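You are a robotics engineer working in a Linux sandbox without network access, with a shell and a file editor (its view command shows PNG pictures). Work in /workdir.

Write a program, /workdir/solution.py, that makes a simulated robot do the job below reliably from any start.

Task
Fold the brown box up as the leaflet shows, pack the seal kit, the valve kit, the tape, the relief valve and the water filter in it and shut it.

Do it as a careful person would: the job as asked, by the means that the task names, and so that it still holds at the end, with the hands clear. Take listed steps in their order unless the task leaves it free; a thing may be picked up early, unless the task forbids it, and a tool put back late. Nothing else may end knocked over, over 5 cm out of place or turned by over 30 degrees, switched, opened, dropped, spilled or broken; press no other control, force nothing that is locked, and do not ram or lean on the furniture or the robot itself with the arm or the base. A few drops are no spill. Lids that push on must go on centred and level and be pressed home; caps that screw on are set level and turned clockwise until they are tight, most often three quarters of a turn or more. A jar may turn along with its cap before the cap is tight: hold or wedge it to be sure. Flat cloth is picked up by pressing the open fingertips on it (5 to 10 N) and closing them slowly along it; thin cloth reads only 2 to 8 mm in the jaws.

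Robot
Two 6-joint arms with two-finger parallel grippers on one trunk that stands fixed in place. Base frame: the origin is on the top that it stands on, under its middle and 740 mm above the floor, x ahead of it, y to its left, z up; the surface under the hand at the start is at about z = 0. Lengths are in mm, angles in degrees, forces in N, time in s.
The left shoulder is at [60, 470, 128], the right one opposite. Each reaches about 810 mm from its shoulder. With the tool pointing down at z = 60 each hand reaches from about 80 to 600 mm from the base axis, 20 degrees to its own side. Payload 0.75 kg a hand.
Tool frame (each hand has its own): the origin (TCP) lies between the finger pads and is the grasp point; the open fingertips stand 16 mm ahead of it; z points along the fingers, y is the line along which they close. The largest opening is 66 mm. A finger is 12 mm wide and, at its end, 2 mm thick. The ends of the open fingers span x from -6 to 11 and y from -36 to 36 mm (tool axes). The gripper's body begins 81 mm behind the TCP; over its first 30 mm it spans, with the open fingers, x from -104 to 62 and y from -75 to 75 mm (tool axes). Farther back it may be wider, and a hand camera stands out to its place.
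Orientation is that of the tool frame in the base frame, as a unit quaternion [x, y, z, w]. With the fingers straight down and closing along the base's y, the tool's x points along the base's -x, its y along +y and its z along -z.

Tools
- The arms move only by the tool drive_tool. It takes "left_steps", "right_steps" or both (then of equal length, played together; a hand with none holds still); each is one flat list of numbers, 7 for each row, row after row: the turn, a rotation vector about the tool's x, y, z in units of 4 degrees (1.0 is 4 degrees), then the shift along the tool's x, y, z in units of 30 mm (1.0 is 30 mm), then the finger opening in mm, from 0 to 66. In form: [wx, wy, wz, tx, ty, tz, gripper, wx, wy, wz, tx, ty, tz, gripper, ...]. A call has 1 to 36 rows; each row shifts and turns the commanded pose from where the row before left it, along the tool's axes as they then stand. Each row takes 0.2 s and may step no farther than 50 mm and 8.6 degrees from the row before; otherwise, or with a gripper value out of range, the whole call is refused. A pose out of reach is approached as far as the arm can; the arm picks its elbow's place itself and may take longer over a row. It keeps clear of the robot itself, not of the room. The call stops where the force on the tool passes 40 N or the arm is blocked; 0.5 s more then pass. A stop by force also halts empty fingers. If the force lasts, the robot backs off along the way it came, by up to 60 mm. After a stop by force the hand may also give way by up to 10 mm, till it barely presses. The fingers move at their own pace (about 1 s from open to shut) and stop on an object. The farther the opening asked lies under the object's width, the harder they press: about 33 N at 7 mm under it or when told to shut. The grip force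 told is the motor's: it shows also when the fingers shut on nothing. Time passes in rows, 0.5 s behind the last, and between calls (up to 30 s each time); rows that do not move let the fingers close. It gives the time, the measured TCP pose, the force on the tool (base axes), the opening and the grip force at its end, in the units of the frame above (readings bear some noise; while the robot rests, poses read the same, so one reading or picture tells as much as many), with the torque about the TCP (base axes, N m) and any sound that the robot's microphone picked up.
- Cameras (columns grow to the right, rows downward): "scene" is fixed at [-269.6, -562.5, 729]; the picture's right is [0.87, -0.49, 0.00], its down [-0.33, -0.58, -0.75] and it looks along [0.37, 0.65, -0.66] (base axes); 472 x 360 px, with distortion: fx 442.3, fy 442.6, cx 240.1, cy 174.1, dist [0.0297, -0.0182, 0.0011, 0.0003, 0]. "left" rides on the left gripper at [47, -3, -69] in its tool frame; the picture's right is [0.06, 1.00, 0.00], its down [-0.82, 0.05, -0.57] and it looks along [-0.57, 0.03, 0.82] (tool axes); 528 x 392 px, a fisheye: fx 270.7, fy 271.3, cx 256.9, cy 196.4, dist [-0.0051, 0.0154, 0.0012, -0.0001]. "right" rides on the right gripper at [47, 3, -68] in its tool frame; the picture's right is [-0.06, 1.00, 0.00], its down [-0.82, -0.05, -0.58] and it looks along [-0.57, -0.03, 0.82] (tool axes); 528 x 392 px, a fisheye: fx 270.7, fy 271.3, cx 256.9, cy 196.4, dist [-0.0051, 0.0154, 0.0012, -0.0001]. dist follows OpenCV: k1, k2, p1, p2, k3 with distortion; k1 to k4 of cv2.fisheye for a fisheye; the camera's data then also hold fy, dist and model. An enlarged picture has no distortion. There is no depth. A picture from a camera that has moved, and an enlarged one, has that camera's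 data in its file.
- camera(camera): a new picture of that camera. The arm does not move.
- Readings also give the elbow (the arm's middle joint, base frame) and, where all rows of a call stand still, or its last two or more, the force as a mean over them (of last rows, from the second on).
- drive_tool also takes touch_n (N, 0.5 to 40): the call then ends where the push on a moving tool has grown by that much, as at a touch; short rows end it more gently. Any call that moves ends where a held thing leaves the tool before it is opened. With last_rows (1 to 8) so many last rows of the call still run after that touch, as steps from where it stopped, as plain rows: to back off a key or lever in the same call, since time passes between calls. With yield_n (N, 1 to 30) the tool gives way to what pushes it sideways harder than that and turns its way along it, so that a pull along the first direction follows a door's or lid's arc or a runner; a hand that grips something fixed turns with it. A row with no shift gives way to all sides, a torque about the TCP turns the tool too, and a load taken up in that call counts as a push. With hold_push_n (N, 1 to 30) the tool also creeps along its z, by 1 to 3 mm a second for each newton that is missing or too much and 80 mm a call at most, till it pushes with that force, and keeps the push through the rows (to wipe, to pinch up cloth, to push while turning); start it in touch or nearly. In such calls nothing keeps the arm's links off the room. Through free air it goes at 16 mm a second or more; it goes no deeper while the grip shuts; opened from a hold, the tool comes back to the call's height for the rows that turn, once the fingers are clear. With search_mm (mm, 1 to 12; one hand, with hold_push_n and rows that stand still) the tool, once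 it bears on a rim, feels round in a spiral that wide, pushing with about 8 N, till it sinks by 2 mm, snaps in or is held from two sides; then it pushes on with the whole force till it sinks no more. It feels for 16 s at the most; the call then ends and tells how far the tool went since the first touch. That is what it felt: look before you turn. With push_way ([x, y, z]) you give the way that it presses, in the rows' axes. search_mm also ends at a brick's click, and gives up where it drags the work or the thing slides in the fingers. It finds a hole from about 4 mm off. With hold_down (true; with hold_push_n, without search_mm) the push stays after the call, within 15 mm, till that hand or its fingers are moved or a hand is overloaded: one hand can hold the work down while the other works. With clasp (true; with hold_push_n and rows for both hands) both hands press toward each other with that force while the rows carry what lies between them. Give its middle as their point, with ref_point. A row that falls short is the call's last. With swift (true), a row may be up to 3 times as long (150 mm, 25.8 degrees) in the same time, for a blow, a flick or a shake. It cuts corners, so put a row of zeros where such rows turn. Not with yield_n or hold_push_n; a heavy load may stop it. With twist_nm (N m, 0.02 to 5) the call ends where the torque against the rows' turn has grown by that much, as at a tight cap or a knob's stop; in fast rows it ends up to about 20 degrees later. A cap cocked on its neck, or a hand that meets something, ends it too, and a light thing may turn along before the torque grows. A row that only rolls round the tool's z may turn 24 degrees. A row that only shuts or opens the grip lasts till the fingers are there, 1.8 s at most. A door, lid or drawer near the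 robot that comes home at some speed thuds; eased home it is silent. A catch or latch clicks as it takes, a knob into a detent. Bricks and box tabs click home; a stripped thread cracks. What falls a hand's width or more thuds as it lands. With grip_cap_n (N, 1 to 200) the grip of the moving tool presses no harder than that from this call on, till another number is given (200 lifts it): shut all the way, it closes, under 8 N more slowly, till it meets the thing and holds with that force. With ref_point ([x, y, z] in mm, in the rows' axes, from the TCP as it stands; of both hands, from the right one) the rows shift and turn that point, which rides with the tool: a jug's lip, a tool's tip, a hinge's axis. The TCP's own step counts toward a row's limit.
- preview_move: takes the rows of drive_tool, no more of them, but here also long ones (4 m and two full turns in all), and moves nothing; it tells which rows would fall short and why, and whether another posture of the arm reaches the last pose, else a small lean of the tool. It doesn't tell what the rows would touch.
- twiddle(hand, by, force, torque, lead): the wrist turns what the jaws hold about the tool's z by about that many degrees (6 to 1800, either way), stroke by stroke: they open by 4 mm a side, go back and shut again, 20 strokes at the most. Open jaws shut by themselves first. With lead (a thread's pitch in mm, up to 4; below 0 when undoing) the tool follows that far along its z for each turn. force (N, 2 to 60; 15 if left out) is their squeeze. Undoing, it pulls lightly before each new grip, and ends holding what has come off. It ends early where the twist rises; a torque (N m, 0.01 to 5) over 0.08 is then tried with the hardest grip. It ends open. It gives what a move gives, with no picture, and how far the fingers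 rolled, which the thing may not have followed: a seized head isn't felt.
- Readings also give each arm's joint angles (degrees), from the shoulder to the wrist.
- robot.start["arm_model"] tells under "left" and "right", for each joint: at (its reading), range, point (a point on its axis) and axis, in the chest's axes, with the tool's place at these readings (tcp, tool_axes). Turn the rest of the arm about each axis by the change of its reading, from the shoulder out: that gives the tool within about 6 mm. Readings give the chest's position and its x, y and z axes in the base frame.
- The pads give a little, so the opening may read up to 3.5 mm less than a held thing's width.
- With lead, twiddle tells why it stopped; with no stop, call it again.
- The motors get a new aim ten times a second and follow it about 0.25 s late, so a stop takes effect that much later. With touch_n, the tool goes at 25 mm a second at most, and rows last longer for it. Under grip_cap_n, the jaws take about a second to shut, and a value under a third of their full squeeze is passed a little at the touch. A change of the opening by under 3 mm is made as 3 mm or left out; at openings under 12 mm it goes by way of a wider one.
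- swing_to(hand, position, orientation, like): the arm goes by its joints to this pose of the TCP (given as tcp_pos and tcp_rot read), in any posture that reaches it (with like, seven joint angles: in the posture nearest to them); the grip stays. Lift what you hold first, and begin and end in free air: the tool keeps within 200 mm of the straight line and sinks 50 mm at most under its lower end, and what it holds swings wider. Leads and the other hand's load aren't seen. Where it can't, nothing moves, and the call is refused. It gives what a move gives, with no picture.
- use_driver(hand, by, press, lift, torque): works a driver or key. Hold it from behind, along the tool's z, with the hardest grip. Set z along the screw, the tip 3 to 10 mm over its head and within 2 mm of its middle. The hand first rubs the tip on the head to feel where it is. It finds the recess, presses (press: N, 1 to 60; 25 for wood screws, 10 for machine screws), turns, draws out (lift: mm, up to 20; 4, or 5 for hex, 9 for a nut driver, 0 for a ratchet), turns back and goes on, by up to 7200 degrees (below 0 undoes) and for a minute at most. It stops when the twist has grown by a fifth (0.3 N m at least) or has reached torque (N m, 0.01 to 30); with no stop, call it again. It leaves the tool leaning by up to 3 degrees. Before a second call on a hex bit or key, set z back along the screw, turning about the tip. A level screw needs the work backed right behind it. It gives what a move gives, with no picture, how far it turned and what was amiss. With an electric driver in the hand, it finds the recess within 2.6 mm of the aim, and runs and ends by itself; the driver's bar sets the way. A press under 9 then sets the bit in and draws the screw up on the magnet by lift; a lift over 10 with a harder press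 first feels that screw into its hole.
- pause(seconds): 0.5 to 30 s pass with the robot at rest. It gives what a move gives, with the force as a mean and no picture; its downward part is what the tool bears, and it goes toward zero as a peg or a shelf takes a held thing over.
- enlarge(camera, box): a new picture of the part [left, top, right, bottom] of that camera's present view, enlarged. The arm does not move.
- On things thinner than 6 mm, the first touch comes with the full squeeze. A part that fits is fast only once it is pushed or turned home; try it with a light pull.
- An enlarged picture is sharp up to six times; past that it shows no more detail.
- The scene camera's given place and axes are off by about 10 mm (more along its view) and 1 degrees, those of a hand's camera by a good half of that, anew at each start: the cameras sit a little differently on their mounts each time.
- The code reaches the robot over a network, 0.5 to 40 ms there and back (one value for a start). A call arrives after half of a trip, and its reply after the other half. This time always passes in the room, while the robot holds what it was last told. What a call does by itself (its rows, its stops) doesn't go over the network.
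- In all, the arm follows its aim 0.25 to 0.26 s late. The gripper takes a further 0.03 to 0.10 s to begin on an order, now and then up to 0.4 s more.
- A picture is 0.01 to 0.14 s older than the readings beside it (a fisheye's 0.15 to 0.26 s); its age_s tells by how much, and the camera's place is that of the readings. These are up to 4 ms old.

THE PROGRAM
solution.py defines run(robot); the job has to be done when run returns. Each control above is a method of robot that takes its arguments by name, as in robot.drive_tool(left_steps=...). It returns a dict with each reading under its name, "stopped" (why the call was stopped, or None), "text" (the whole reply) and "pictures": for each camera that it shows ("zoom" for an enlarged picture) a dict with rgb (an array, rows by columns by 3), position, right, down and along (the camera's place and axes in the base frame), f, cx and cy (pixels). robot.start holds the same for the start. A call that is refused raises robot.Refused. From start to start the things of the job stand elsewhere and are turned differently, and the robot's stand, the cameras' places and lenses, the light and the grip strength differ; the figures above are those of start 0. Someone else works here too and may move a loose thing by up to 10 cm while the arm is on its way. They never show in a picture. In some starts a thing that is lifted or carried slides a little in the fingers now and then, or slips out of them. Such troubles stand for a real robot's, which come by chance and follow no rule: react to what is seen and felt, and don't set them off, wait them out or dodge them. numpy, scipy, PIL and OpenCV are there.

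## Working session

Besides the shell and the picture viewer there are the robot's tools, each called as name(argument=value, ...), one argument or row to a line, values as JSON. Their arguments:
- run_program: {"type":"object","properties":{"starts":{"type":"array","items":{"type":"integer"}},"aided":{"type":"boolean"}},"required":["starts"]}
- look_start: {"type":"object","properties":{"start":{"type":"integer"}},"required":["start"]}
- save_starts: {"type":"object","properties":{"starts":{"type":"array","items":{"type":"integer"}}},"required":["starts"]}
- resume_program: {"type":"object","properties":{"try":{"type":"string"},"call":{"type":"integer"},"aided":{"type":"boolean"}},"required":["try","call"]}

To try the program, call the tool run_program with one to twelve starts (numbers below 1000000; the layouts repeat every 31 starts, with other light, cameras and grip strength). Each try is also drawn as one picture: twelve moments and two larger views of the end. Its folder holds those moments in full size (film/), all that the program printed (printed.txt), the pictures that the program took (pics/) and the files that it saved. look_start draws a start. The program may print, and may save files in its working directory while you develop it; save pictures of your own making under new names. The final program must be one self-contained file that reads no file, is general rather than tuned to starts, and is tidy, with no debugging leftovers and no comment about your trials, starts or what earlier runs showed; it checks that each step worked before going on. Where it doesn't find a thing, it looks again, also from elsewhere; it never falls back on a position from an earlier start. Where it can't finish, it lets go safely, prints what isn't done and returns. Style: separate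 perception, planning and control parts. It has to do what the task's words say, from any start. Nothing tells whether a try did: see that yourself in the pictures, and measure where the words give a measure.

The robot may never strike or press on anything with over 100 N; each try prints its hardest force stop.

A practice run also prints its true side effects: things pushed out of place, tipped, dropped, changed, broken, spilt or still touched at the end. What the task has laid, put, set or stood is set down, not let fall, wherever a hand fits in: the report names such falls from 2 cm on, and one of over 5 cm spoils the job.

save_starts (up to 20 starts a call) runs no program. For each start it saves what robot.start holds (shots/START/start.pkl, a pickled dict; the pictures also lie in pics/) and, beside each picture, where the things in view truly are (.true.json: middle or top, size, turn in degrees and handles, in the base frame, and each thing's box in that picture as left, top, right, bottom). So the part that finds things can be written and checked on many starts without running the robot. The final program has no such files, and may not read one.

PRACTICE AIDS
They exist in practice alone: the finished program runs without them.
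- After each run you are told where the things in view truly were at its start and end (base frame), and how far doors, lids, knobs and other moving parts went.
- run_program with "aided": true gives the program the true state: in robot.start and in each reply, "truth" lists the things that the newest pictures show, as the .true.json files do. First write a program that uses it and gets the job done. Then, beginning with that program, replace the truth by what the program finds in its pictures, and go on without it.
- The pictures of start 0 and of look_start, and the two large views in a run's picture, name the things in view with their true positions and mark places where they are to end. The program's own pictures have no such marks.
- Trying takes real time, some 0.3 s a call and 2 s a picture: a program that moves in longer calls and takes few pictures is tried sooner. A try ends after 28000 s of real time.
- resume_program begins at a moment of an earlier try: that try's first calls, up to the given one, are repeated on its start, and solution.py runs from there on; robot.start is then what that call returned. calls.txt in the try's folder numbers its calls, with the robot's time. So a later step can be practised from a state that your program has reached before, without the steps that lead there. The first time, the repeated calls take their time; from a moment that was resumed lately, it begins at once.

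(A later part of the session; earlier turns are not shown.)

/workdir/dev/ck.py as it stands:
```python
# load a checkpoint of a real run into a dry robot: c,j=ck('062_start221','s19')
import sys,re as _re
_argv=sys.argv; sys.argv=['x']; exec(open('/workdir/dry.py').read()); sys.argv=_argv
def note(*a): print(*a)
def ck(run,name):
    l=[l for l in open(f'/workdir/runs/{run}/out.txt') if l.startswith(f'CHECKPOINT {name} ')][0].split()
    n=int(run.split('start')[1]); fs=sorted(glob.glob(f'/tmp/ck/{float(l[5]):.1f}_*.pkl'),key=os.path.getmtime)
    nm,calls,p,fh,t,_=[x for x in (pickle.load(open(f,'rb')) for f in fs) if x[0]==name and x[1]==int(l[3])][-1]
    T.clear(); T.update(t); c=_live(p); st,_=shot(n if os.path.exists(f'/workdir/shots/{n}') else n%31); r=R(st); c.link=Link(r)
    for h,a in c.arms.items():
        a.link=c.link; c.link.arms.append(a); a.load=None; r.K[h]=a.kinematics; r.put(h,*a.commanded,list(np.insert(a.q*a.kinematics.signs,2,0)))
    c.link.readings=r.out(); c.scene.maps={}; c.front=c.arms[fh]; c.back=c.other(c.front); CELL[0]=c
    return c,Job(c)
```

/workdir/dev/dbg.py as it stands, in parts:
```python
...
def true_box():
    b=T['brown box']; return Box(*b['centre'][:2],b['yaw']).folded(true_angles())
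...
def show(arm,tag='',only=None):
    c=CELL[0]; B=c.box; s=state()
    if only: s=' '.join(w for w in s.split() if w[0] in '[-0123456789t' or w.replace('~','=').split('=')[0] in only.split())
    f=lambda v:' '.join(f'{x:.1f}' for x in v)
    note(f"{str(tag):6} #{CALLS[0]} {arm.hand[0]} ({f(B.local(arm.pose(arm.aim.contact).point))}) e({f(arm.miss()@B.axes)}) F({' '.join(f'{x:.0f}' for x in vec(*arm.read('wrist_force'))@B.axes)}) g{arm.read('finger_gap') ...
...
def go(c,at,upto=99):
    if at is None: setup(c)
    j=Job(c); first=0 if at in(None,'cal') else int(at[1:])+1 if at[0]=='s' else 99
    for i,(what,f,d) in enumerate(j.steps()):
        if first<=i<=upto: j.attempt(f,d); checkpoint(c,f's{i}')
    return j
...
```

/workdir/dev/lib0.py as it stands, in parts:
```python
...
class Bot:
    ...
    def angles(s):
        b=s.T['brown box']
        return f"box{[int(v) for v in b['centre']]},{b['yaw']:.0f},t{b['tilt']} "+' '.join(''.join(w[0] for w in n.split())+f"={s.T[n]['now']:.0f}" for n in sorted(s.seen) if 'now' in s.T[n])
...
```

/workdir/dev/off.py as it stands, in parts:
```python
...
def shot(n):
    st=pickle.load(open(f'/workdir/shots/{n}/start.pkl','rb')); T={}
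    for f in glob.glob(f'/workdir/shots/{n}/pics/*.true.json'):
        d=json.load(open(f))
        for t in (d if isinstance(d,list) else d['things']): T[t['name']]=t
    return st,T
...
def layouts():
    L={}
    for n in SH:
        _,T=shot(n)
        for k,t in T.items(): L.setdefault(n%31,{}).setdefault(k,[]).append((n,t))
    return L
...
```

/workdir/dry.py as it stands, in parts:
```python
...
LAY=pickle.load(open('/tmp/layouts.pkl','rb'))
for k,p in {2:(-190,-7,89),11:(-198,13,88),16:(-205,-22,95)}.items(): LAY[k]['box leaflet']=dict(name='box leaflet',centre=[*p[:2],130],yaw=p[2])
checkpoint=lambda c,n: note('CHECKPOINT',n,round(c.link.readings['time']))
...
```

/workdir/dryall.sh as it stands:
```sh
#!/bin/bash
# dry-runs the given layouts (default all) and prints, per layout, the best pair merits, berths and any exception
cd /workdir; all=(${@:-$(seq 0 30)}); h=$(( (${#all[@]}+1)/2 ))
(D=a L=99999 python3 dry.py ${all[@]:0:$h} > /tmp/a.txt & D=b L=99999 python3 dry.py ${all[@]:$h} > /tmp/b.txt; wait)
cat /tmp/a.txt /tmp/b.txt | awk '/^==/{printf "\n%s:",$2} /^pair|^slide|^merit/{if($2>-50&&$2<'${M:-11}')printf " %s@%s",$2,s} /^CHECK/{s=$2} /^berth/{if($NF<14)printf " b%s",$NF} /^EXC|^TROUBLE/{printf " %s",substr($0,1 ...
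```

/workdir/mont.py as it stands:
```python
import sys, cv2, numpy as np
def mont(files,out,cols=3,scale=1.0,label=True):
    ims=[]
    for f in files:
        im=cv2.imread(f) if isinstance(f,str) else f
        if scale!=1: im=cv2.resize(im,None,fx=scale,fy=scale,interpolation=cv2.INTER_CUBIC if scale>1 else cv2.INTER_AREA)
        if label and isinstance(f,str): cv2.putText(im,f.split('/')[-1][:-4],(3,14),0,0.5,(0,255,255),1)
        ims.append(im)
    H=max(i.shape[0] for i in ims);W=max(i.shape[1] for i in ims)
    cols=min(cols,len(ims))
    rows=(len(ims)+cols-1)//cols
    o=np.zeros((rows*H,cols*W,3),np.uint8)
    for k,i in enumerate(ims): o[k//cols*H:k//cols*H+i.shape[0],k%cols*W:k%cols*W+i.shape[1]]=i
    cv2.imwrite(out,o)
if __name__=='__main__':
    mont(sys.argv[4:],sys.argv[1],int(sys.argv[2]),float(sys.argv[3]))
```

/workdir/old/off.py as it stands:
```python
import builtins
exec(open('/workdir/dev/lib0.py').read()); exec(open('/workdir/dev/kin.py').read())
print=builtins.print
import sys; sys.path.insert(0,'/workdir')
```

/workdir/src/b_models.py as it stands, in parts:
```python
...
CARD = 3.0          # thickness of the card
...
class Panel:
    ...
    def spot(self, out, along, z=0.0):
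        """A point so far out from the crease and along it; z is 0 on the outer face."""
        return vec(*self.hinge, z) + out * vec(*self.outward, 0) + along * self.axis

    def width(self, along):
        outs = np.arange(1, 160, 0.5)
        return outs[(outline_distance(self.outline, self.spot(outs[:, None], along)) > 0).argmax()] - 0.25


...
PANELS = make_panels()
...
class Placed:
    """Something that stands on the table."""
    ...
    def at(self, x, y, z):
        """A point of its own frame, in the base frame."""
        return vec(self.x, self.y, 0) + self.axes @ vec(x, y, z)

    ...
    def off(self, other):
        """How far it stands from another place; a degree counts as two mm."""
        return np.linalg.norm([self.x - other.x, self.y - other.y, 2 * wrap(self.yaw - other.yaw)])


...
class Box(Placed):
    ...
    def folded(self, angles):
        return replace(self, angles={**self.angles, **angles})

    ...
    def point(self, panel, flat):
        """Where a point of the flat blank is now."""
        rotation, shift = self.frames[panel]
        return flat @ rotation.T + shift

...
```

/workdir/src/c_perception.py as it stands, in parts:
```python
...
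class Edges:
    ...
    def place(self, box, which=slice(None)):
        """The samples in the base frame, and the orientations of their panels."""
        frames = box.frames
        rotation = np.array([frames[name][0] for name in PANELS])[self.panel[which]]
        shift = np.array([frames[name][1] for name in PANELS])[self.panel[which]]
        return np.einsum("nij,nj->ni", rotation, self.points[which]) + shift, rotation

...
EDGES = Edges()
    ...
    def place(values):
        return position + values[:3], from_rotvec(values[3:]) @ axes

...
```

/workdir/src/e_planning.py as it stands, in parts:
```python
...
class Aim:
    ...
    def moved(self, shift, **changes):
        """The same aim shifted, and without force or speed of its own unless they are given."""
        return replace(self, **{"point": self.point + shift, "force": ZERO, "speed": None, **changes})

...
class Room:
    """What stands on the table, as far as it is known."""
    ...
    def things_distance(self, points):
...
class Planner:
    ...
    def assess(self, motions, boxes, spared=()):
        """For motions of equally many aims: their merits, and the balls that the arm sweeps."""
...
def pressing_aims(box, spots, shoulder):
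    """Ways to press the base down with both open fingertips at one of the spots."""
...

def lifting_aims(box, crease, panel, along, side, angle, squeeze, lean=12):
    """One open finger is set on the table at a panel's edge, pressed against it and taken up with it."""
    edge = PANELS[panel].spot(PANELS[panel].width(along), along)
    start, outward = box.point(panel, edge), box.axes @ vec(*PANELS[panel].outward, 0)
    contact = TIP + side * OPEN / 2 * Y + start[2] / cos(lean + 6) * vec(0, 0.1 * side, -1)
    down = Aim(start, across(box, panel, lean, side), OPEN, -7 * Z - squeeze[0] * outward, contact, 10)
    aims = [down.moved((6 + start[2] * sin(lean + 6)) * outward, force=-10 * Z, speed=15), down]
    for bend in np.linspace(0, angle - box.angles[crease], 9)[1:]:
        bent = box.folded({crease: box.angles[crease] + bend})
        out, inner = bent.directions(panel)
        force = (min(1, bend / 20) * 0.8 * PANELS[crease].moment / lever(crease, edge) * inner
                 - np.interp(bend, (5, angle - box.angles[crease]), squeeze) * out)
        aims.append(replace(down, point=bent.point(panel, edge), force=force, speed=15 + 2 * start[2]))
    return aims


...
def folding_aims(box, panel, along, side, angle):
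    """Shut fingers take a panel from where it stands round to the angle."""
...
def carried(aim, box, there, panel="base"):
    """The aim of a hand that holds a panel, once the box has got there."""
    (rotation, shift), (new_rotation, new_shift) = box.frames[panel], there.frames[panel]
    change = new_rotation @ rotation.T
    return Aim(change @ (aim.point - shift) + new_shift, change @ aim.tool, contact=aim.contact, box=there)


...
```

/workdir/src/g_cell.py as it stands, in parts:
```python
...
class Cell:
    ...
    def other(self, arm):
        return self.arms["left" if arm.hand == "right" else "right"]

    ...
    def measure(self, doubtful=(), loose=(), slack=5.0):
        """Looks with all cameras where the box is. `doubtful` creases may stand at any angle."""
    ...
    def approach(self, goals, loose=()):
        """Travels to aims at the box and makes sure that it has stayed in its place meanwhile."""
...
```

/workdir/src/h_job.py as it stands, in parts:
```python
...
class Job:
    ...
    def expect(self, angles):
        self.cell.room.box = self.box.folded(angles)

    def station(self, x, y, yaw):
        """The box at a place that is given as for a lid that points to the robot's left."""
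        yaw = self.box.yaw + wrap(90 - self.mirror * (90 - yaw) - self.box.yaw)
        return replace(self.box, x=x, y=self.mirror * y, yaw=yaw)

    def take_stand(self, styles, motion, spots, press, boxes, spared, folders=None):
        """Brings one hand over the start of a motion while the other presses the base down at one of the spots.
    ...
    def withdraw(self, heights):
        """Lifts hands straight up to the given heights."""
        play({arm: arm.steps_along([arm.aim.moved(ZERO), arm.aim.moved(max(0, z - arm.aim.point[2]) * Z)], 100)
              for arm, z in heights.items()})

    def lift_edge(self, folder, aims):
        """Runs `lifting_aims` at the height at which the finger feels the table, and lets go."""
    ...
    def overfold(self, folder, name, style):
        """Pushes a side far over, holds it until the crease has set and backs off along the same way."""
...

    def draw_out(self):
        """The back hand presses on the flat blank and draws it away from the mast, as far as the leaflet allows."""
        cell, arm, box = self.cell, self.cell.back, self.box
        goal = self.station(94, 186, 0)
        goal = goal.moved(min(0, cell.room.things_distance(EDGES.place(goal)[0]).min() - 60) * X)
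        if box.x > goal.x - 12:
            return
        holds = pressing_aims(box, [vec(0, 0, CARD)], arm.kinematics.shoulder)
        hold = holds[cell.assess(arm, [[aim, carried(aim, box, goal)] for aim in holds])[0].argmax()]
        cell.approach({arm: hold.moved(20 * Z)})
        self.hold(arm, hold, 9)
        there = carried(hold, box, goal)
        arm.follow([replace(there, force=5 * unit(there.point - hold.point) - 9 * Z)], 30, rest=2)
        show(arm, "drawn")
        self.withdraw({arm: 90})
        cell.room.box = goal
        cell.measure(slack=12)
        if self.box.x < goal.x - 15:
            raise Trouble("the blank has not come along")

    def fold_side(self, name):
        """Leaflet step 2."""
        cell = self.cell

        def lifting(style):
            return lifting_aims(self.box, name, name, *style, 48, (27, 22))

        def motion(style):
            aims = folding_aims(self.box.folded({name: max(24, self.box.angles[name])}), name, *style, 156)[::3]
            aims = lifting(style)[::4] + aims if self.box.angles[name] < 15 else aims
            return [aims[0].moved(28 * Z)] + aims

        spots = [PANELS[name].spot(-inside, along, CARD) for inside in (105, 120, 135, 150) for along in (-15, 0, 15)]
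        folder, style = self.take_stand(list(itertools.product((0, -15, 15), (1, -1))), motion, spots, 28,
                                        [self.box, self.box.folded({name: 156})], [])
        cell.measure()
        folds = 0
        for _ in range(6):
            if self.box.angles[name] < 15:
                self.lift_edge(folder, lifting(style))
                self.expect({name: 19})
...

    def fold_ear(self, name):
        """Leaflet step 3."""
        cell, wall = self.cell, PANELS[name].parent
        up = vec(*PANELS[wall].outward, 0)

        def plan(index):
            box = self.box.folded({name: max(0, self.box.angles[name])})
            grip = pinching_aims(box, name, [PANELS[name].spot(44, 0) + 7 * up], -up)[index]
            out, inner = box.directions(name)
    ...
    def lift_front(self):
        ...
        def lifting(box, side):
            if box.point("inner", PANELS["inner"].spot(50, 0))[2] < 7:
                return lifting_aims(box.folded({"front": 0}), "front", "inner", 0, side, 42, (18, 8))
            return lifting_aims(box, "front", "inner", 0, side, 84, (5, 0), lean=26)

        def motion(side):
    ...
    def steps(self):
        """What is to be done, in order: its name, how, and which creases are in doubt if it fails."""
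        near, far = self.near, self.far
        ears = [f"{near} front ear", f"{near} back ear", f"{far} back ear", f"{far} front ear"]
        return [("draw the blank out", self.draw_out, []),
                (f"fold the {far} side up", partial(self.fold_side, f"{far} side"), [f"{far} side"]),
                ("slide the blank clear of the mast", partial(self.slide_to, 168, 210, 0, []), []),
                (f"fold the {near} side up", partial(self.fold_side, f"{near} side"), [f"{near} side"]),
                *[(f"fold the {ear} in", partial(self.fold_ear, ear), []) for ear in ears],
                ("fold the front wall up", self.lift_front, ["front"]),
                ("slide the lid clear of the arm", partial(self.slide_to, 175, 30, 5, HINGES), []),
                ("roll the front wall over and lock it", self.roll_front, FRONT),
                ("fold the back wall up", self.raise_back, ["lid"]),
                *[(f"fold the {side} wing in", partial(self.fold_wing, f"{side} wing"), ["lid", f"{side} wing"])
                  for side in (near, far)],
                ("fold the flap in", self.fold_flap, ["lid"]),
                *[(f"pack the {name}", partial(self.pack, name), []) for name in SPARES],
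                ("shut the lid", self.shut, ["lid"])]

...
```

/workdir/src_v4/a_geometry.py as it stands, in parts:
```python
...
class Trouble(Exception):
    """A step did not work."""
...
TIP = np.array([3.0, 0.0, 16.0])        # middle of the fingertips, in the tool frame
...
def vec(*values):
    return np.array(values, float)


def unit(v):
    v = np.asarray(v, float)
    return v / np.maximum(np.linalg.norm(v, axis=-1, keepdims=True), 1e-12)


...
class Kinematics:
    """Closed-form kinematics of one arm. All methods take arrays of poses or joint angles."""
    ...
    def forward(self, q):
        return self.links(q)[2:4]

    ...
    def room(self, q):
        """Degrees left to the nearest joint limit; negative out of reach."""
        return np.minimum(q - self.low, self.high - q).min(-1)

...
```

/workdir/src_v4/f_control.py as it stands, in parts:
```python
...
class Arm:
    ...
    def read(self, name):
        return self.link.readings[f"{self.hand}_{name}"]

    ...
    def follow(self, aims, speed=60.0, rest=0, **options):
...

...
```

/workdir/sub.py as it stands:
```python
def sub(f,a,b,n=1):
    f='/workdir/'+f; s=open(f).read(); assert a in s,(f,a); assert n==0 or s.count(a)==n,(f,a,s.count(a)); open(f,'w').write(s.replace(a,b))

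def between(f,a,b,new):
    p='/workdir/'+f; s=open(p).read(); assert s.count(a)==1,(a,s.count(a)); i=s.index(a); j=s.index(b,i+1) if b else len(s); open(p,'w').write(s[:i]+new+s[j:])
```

```bash
cd /workdir && cat > /tmp/t2.py <<'EOF'
exec(open('/workdir/dev/off.py').read())
for n in (49,100,120):
    st,_=shot(n); K={h:Kinematics(st['arm_model'][h],vec(*st['chest position'])) for h in('left','right')}
    LOG,PICS=pickle.load(open(f'/workdir/runs/062_start{n}/log.pkl','rb')); print('==',n); k=0
    for e in LOG:
        if e['right'][3][2]<-25 and k<(22 if n==49 else 12):
            k+=1; o=[]
            for h in('right','left'):
                q,qc,_,f,_,rows,F=e[h]; p,R=K[h].forward(q); pc,Rc=K[h].forward(qc)
                o+=[np.round(p+R@TIP).astype(int),'c',np.round(pc+Rc@TIP-p-R@TIP).astype(int),'ff',np.round(f).astype(int),'F',np.round(F).astype(int),'|']
            print(*o)
EOF
python3 /tmp/t2.py | sed -E 's/ +/ /g'
```

```text
== 49
[ 35 188 -6] c [ -2 -14 -29] ff [ 0 0 -28] F [ 0 -8 17] | [195 104 36] c [ 3 -4 6] ff [0 0 0] F [-1 2 1] |
[ 35 187 -6] c [ -2 -14 -28] ff [ 0 0 -28] F [ 1 11 20] | [191 115 8] c [-1 0 -4] ff [ 0 0 -10] F [ 0 0 14] |
[ 35 188 -6] c [ 74 -19 -31] ff [ 14 -5 -28] F [ 0 -5 1] | [184 116 8] c [-48 3 4] ff [-26 9 -7] F [-2 2 0] |
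[ 37 193 -6] c [ -4 -13 -28] ff [ 0 0 -28] F [ 2 14 18] | [194 106 36] c [ 4 -4 6] ff [0 0 0] F [-4 4 0] |
[ 37 193 -6] c [ -4 -13 -28] ff [ 0 0 -28] F [ 1 11 19] | [190 116 8] c [ 1 1 -4] ff [ 0 0 -10] F [ 0 1 14] |
[ 37 193 -5] c [ 71 -17 -32] ff [ 14 -5 -28] F [ 2 -16 -2] | [184 117 8] c [-48 5 4] ff [-26 9 -7] F [-2 3 0] |
[ 50 171 -3] c [ 3 -18 -31] ff [ 0 0 -28] F [ 0 3 17] | [204 139 35] c [ 4 -4 6] ff [0 0 0] F [-3 4 1] |
[ 50 170 -3] c [ 3 -18 -31] ff [ 0 0 -28] F [ 0 4 16] | [199 147 8] c [ 0 0 -4] ff [ 0 0 -10] F [ 0 -1 16] |
[ 54 168 -2] c [ 68 -23 -34] ff [ 14 -5 -28] F [ 1 -2 0] | [192 150 8] c [-40 2 3] ff [-26 9 -7] F [-1 2 0] |
[ 22 178 -7] c [ 0 -16 -29] ff [ 0 0 -28] F [ 0 5 16] | [201 140 35] c [ 4 -4 5] ff [0 0 0] F [-1 3 0] |
[ 22 178 -7] c [ 0 -16 -29] ff [ 0 0 -28] F [ 0 5 16] | [197 149 7] c [ 0 1 -4] ff [ 0 0 -10] F [-2 1 14] |
[ 24 178 -7] c [ 69 -17 -32] ff [ 14 -5 -28] F [-11 4 20] | [189 154 8] c [-39 1 2] ff [-26 9 -7] F [20 -7 -2] |
[ 29 177 -7] c [ 39 -15 -31] ff [ 9 -3 -28] F [-7 7 20] | [170 167 40] c [-22 -5 10] ff [-17 6 -14] F [14 -6 -4] |
[ 30 177 -8] c [ -8 -14 -29] ff [ 0 0 -28] F [ 2 4 21] | [204 144 23] c [ 2 -2 5] ff [0 0 0] F [-2 2 2] |
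[ 30 177 -8] c [ -8 -14 -29] ff [ 0 0 -28] F [ 2 4 20] | [197 153 7] c [-5 -1 -4] ff [ 0 0 -10] F [ 1 1 17] |
[ 29 177 -7] c [ 64 -16 -32] ff [ 14 -5 -28] F [-11 1 20] | [188 156 8] c [-41 3 2] ff [-26 8 -7] F [ 20 -10 -3] |
[ 30 177 -7] c [ 39 -15 -31] ff [ 9 -3 -28] F [-10 2 18] | [187 157 8] c [-43 9 37] ff [-17 5 -14] F [21 -9 0] |
[ 28 177 -7] c [ 41 -15 -31] ff [ 9 -3 -28] F [-8 1 18] | [172 173 31] c [-28 -7 15] ff [-17 5 -14] F [18 -8 -3] |
[ 28 177 -8] c [ -6 -14 -29] ff [ 0 0 -28] F [ 2 8 19] | [201 153 12] c [ 2 -9 15] ff [0 0 0] F [-3 4 2] |
[ 28 177 -8] c [ -6 -14 -29] ff [ 0 0 -28] F [ 2 8 19] | [191 167 7] c [-12 3 -3] ff [ 0 0 -10] F [ 3 -2 28] |
[ 29 177 -7] c [ 67 -15 -31] ff [ 14 -3 -28] F [-13 -1 19] | [176 171 7] c [-43 5 2] ff [-26 6 -7] F [22 -8 13] |
[ 29 177 -7] c [ 41 -14 -31] ff [ 9 -2 -28] F [-12 3 18] | [176 171 7] c [-45 11 33] ff [-17 4 -14] F [21 -8 13] |
== 100
[ 76 172 10] c [ -3 -18 -33] ff [ 0 0 -28] F [ 0 12 18] | [230 195 36] c [ 4 -4 5] ff [0 0 0] F [-2 2 0] |
[ 76 172 10] c [ -3 -18 -33] ff [ 0 0 -28] F [ 0 11 19] | [226 204 8] c [-2 0 -3] ff [ 0 0 -10] F [ 0 2 16] |
[ 80 169 10] c [ 66 -20 -33] ff [ 15 1 -28] F [-12 5 19] | [212 204 9] c [-34 -5 3] ff [-27 -1 -7] F [22 -3 1] |
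[ 89 168 10] c [ 32 -17 -32] ff [ 10 0 -28] F [-6 -5 21] | [176 203 44] c [-1 -2 6] ff [-18 -1 -14] F [ 3 -3 -1] |
[ 89 168 10] c [-16 -15 -33] ff [ 0 0 -28] F [ 3 -1 21] | [228 203 24] c [2 0 1] ff [0 0 0] F [ 0 -1 2] |
[ 89 169 10] c [-16 -15 -33] ff [ 0 0 -28] F [ 3 -1 22] | [224 204 8] c [-2 0 -3] ff [ 0 0 -10] F [ 1 0 13] |
[ 88 168 10] c [ 58 -19 -32] ff [ 15 1 -28] F [-11 -3 20] | [212 205 9] c [-34 -7 3] ff [-27 -2 -7] F [22 -1 0] |
[ 88 168 10] c [ 33 -16 -32] ff [ 10 1 -28] F [-7 -6 18] | [183 203 42] c [-8 -2 6] ff [-18 -1 -14] F [ 9 -4 -1] |
[ 88 169 10] c [-15 -15 -33] ff [ 0 0 -28] F [ 3 -8 21] | [228 202 23] c [1 0 1] ff [0 0 0] F [-1 0 2] |
[ 88 169 10] c [-15 -15 -33] ff [ 0 0 -28] F [ 2 -7 22] | [259 206 23] c [ 4 -3 4] ff [0 0 0] F [-5 4 0] |
[ 88 169 10] c [ 1 -15 -33] ff [ 3 0 -28] F [ 0 2 24] | [162 200 27] c [-13 0 -10] ff [ -6 0 -13] F [ 8 4 24] |
[ 88 169 10] c [ 1 -15 -33] ff [ 3 0 -28] F [ 0 0 23] | [157 199 19] c [-2 -5 0] ff [ -6 0 -13] F [ 2 5 10] |
== 120
[ 59 162 7] c [ -3 -17 -30] ff [ 0 0 -28] F [ 0 8 15] | [215 156 31] c [ 2 -2 4] ff [0 0 0] F [-1 0 1] |
[ 59 162 7] c [ -3 -17 -30] ff [ 0 0 -28] F [ 1 8 16] | [210 157 6] c [-2 -1 -2] ff [ 0 0 -10] F [ 2 1 11] |
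[ 58 160 7] c [ 69 -19 -29] ff [ 15 0 -28] F [-14 -1 17] | [199 157 6] c [-40 -5 5] ff [-27 0 -7] F [23 -6 -4] |
[ 59 161 6] c [ 43 -17 -29] ff [ 10 0 -28] F [-9 3 21] | [179 156 48] c [-21 -2 2] ff [-18 0 -14] F [12 -4 4] |
[ 59 161 7] c [ -4 -15 -29] ff [ 0 0 -28] F [ 1 5 19] | [216 156 23] c [2 0 1] ff [0 0 0] F [0 0 2] |
[ 59 161 7] c [ -4 -15 -29] ff [ 0 0 -28] F [ 2 5 19] | [248 154 19] c [ 4 -5 5] ff [0 0 0] F [-4 5 1] |
[ 59 160 7] c [ 12 -15 -29] ff [ 3 0 -28] F [-2 1 18] | [147 156 23] c [-12 1 -10] ff [ -6 0 -13] F [ 7 3 22] |
[ 59 160 7] c [ 12 -15 -29] ff [ 3 0 -28] F [-3 1 18] | [143 156 16] c [-3 3 -5] ff [ -6 0 -13] F [ 3 -1 13] |
[ 59 160 7] c [ 12 -15 -29] ff [ 3 0 -28] F [-2 0 19] | [143 156 17] c [1 4 2] ff [ -6 0 -13] F [ 3 -8 4] |
[ 59 160 7] c [ 12 -15 -29] ff [ 3 0 -28] F [-3 2 18] | [143 156 16] c [ 3 6 -5] ff [ -6 0 -13] F [-1 -5 11] |
[ 59 161 7] c [ -3 -15 -29] ff [ 0 0 -28] F [ 0 0 19] | [202 162 65] c [ 6 -6 13] ff [0 0 0] F [-2 0 -4] |
[204 201 7] c [ -7 -15 -32] ff [ 0 0 -28] F [ 3 8 16] | [ 27 182 34] c [-1 -1 1] ff [0 0 0] F [ 0 -1 2] |
```

```bash
cd /workdir && cp -r src src_v5 && python3 - <<'EOF'
from sub import sub,between
sub('src/e_planning.py','''def lifting_aims(box, crease, panel, along, side, angle, squeeze, lean=12):
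    """One open finger is set on the table at a panel's edge, pressed against it and taken up with it."""
    edge = PANELS[panel].spot(PANELS[panel].width(along), along)
''','''def lifting_aims(box, crease, panel, edge, side, angle, squeeze, lean=12):
    """One open finger is set on the table at a point of a panel's edge, pressed against it and taken up with it."""
''',1)
sub('src/h_job.py','''            if box.point("inner", PANELS["inner"].spot(50, 0))[2] < 7:
                return lifting_aims(box.folded({"front": 0}), "front", "inner", 0, side, 42, (18, 8))
            return lifting_aims(box, "front", "inner", 0, side, 84, (5, 0), lean=26)
''','''            edge = PANELS["inner"].spot(PANELS["inner"].width(0), 0)
            if box.point("inner", edge)[2] < 7:
                return lifting_aims(box.folded({"front": 0}), "front", "inner", edge, side, 42, (18, 8))
            return lifting_aims(box, "front", "inner", edge, side, 84, (5, 0), lean=26)
''',1)
s=open('src/h_job.py').read()
a=s.index('    def draw_out(self):'); b=s.index('    def fold_ear(self, name):')
s=s[:a]+'''    def draw_out(self):
        """The back hand presses on the flat blank and draws it away from the mast, as far as the leaflet allows."""
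        cell, arm, box = self.cell, self.cell.back, self.box
        goal = replace(self.station(100, 190, 0), yaw=box.yaw)
        goal = goal.moved(min(0, cell.room.things_distance(EDGES.place(goal)[0]).min() - 60) * X)
        if box.x > goal.x - 12 and self.mirror * (goal.y - box.y) < 12:
            return
        holds = pressing_aims(box, [vec(0, 50, CARD)], arm.kinematics.shoulder)
        hold = holds[cell.assess(arm, [[aim, carried(aim, box, goal)] for aim in holds])[0].argmax()]
        cell.approach({arm: hold.moved(20 * Z)})
        self.hold(arm, hold, 18)
        there = carried(hold, box, goal)
        arm.follow([replace(there, force=6 * unit(there.point - hold.point) - 18 * Z)], 30, rest=2)
        show(arm, "drawn")
        self.withdraw({arm: 90})
        cell.room.box = goal
        cell.measure(slack=12)
        if replace(self.box, yaw=goal.yaw).off(goal) > 18:
            raise Trouble("the blank has not come along")

    def lift_side(self, name):
        """Takes a side up by the edge of its front ear. The ear gives a little, and the squeeze then helps to lift."""
        cell, out = self.cell, PANELS[name].outward[0]

        def lifting(side):
            return lifting_aims(self.box, name, name, vec(157.5 * out, -110, 0), side, 56, (20, 15))

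        folder, side = self.take_stand((1, -1), lambda side: [lifting(side)[0].moved(28 * Z)] + lifting(side)[::3],
                                       [vec(x * out, y, CARD) for x in (0, -15, -30, -45) for y in (-110, -96)],
                                       26, [self.box], [])
        cell.measure()
        for _ in range(3):
            self.lift_edge(folder, lifting(side))
            self.expect({name: 19})
            cell.measure([name])
            if self.box.angles[name] > 11:
                self.withdraw({cell.other(folder): 25})
                return
        raise Trouble(f"the {name} does not rise")

    def fold_side(self, name):
        """Leaflet step 2."""
        cell = self.cell
        if self.box.angles[name] < 11:
            self.lift_side(name)

        def motion(style):
            aims = folding_aims(self.box, name, *style, 156)[::3]
            return [aims[0].moved(12 * self.box.axes @ vec(*PANELS[name].outward, 0) + 28 * Z)] + aims

        spots = [PANELS[name].spot(-inside, 0, CARD) for inside in (105, 120, 135, 150)]
        folder, style = self.take_stand(list(itertools.product((0, -15, 15), (1, -1))), motion, spots, 24,
                                        [self.box, self.box.folded({name: 156})], [])
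        for enough in (82, 62, 62):
            self.overfold(folder, name, style)
            cell.measure([name])
            if self.box.angles[name] > enough:
                self.expect({name: 92})
                self.withdraw({cell.other(folder): 25, folder: 75})
                return
        raise Trouble(f"the {name} does not stand")

'''+s[b:]
open('src/h_job.py','w').write(s)
EOF
cat > dev/e.py <<'EOF'
def exp(c,at):
    j=go(c,at,3)
EOF
./mk.sh; time M=12 ./dryall.sh
```

```text
0: 7.8@s0 2.1@s2 -35.6@s2
1: 7.2@s0 4.6@s2 -20.7@s2
2: 0.1@s0 10.3@s0 6.0@s2 -20.8@s2
3: 8.2@s0 4.4@s2 -38.9@s2
4: 6.1@s2 -20.7@s2
5: 3.4@s0 4.6@s2 -20.8@s2
6: 8.6@s0 4.6@s2 -20.7@s2
7: 11.1@s0 10.1@s0 4.6@s2 -20.7@s2
8: 11.1@s0 11.4@s0 9.9@s0 6.0@s2 -20.8@s2
9: 10.9@s0 3.6@s2 -23.1@s2
10: 9.1@s0 2.6@s2 -25.4@s2
11: 3.7@s0 11.8@s0 6.0@s2 -20.7@s2
12: 8.7@s0 6.3@s2 -47.4@s2
13: 6.1@s2 -20.7@s2
14: 7.1@s0 4.4@s2 -38.8@s2
15: 11.2@s0 4.6@s2 -20.8@s2
16: 9.0@s0 6.1@s2 -20.7@s2
17: 3.9@s0 9.8@s0 3.7@s2 -46.5@s2
18: 3.0@s0 7.2@s0 2.9@s2 -38.8@s2
19: 9.5@s0 10.6@s0 -2.8@s0 -2.9@s0 -2.9@s0 -2.9@s0 -2.9@s0 EXC travel:1550 < approach:1749 < take_stand:1830 < _dts:2531 < fold_side:1935 < attempt:2
20: 8.9@s0 11.9@s0 3.7@s2 -27.7@s2
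21: 4.5@s0 3.6@s2 -33.9@s2
22: -0.5@s0 4.7@s2 -38.7@s2
23: 10.4@s0 4.2@s2 -28.5@s2
24: 8.9@s0 2.7@s2 -29.8@s2
25: 8.9@s0 5.0@s2 -44.9@s2
26: 8.8@s0 6.0@s2 -20.7@s2
27: 7.0@s0 4.2@s2 -25.6@s2
28: 0.9@s0 4.6@s2 -22.4@s2
29: 11.2@s0 4.6@s2 -20.7@s2
30: 9.0@s0 10.9@s0 2.8@s2 -27.2@s2

real	2m43.258s
user	4m53.463s
sys	0m7.407s
```

```bash
cd /workdir && for n in 19 22; do WHY=2 L=9000 python3 dry.py $n | grep -v -E '^(berth|way)' | head -22 | cut -c1-150; done; grep -n "LAY" dry.py | head -1 >/dev/null; python3 - <<'EOF'
import pickle
L=pickle.load(open('/tmp/layouts.pkl','rb'))
print(' '.join(f"{k}:{[round(v) for v in (*L[k]['brown box']['centre'][:2],L[k]['brown box']['yaw'])]}".replace(' ','') for k in sorted(L)))
EOF
```

```text
Trying again: an arm has no free way.
Trying again: an arm has no free way.
Trying again: an arm has no free way.
Trying again: an arm has no free way.
== 19 ready [0. 0. 0.] ('leaflet', array([0., 0., 0.])) ('board', array([0., 0., 0.]))
CHECKPOINT cal 59
CHECKPOINT s0 59
why l . . . . .
why r ./e-5 ./e-3 ./e-3 ./e-3 ./e-3
why l . . . . .
why r ./e-100 ./e-6 ./e-5 ./e-6 ./e-5
pair 9.5 16.6 8.2
pair 10.6 9.1 15.5
why l other39:-12 other39:-24 other39:-21 other39:-19 other39:-21
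why r ./e-100 ./e-100 ./e-100 other32:-0/e-100 other32:-9/e-100
why l thing32:-4 thing32:-7 other37:-8 other37:1 other37:17
why r ./e-100 ./e-100 ./e-100 other36:-2/e-100 other36:-10/e-100
pair -2.8 -7.7 15.0
pair -62.4 -82.4 17.1
why l thing36:-4 thing36:-7 thing36:17 . .
why r ./e-100 ./e-100 ./e-100 ./e-100 ./e-100
why l thing32:-4 thing32:-7 thing32:17 . .
== 22 ready [0. 0. 0.] ('leaflet', array([0., 0., 0.])) ('board', array([0., 0., 0.]))
CHECKPOINT cal 55
CHECKPOINT s0 64
why l . . . . .
why r . . . . ./e-100
why l . . . . .
why r . . . . .
pair -0.5 16.0 -4.3
pair 16.1 16.3 15.8
why l other33:-25 other39:-28 other39:-35 other35:-29 other39:-25
why r ./e-100 ./e-100 ./e-100 other32:16/e-100 other32:-7/e-100
why l other35:-20 other35:-19 other38:-35 other33:-23 other33:-9
why r ./e-100 ./e-100 ./e-100 other36:15/e-100 other36:-8/e-100
pair 15.4 15.4 15.1
CHECKPOINT s1 111
CHECKPOINT s2 124
why l room37:7 room37:7 room37:8 room37:10 room37:17
why r room46:-38/e-5 room46:-43/e-3 room46:-35/e-3 room46:-27/e-4 room46:-14/e-4
why l room39:-42 room39:-44 room39:-41 room39:-34 room39:-21
why r room39:-42/e-4 room46:-44/e-3 room39:-41/e-3 room39:-34/e-4 room39:-21/e-4
pair 4.7 1.6 16.1
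pair -38.7 -52.8 17.4
0:[79,160,8] 1:[85,159,-8] 2:[186,-96,-165] 3:[88,169,15] 4:[56,180,6] 5:[84,171,-11] 6:[90,188,-7] 7:[32,149,0] 8:[60,146,-1] 9:[73,152,1] 10:[87,190,-3] 11:[196,-95,-165] 12:[67,179,26] 13:[50,166,8] 14:[74,165,14] 15:[80,159,1] 16:[192,-58,170] 17:[73,154,4] 18:[60,172,-20] 19:[91,188,1] 20:[69,187,-9] 21:[84,182,-19] 22:[88,164,-9] 23:[38,156,-1] 24:[90,185,3] 25:[70,169,18] 26:[70,164,-9] 27:[74,145,0] 28:[43,183,-5] 29:[83,179,-2] 30:[91,166,-8]
```

```bash
cd /workdir && cat > /tmp/t3.py <<'EOF'
exec(open('/workdir/dev/ck.py').read())
o=[]
for k in sorted(LAY):
    T.clear(); T.update({n.replace('brown box ',''):t for n,t in LAY[k].items()}); b=true_box()
    if 'box leaflet' not in T: o.append(f'{k}:none'); continue
    l=T['box leaflet']; r=Room([],b,Placed(*l['centre'][:2],l['yaw']))
    o.append(f"{k}:{r.things_distance(EDGES.place(b)[0]).min():.0f}/{r.things_distance(b.at(160,0,0)):.0f}")
print(*o)
EOF
python3 /tmp/t3.py; grep -h ready runs/*start19/out.txt runs/*start50/out.txt runs/*start143/out.txt runs/*start236/out.txt 2>/dev/null | head
```

```text
0:48/62 1:57/83 2:98/128 3:24/56 4:127/152 5:52/88 6:87/106 7:144/145 8:105/106 9:79/93 10:67/95 11:117/149 12:24/102 13:114/136 14:38/62 15:94/102 16:104/142 17:43/58 18:49/88 19:43/46 20:82/90 21:34/66 22:31/48 23:106/124 24:54/73 25:30/74 26:79/112 27:65/75 28:74/111 29:98/108 30:61/67
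ready [-3.6 -0.9  0. ] ('leaflet', array([ 0.3, -0.7, -0.7])) ('board', array([-0.4, -0.5,  0.4]))
ready [-3.6 -0.7  0.1] ('leaflet', array([ 1. , -0.3, -0.5])) ('board', array([  0.2,   0.1, 180.6]))
ready [-4.8  0.3 -0.1] ('leaflet', array([-0.5,  4.1,  0.5])) ('board', array([ -1.6,   2.6, 180.6]))
```

```bash
cd /workdir && python3 - <<'EOF'
from sub import sub,between
sub('src/h_job.py','''        """The back hand presses on the flat blank and draws it away from the mast, as far as the leaflet allows."""
        cell, arm, box = self.cell, self.cell.back, self.box
        goal = replace(self.station(100, 190, 0), yaw=box.yaw)
        goal = goal.moved(min(0, cell.room.things_distance(EDGES.place(goal)[0]).min() - 60) * X)
        if box.x > goal.x - 12 and self.mirror * (goal.y - box.y) < 12:
            return
''','''        """The back hand presses on the flat blank and draws it to where both hands have room for its far side."""
        cell, arm, box = self.cell, self.cell.back, self.box
        goal = replace(self.station(max(100, box.x), 195, 0), yaw=box.yaw)
        goal = goal.moved(min(0, cell.room.things_distance(EDGES.place(goal)[0]).min() - 22,
                              cell.room.things_distance(goal.point("base", PANELS[f"{self.far} side"].ring)).min() - 50) * X)
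        if box.off(goal) < 10 or box.x > 160:
            return
''',1)
sub('src/h_job.py',"for x in (0, -15, -30, -45) for y in (-110, -96)]","for x in (15, 0, -20, -40) for y in (-110, -96)]",1)
EOF
./mk.sh; M=12 ./dryall.sh 19 22 28 2 11 16 18 21 12 25 17 3 5 14
```

```text
19: 9.9@s0 3.0@s0 0.2@s2 -32.8@s2
22: 7.0@s0 9.1@s0 3.2@s2 -38.7@s2
28: 9.4@s0 6.0@s2 -22.4@s2
2: 10.3@s0 5.9@s2 -20.9@s2
11: 5.9@s2 -20.8@s2
16: 11.5@s0 6.1@s2 -20.8@s2
18: 7.4@s0 11.6@s0 4.3@s2 -38.8@s2
21: 5.9@s0 2.3@s2 -33.9@s2
12: 9.7@s0 6.3@s2 -47.4@s2
25: 5.1@s2 -44.9@s2
17: 8.8@s0 9.7@s0 5.5@s2 -46.5@s2
3: 4.4@s2 -38.9@s2
5: 9.8@s0 6.0@s2 -20.8@s2
14: 11.4@s0 4.4@s2 -38.9@s2
```

```bash
cd /workdir && python3 - <<'EOF'
from sub import sub,between
sub('src/h_job.py',"if box.off(goal) < 10 or box.x > 160:","if box.off(goal) < 10:",1)
sub('src/h_job.py',"partial(self.slide_to, 168, 210, 0, [])","partial(self.slide_to, 168, 220, 0, [])",1)
EOF
cat > dev/e.py <<'EOF'
def exp(c,at):
    j=go(c,at,int(os.environ.get('UP',3)))
EOF
./mk.sh; UP=9 M=10 ./dryall.sh 19 22 2 16 18 21 12 25
```

```text
19: 9.9@s0 3.0@s0 5.4@s2 -33.7@s2 b4
22: 7.0@s0 9.1@s0 3.2@s2 -38.7@s2 b13
2: 8.1@s2 -18.3@s2 9.8@s4
16: 8.1@s2 -18.2@s2 9.8@s4
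18: 7.4@s0 4.6@s2 -38.7@s2 b8
21: 5.9@s0 2.1@s2 -34.2@s2 b7
12: 9.7@s0 8.2@s2 -47.7@s2 b3
25: 5.9@s2 -46.4@s2 b4
```

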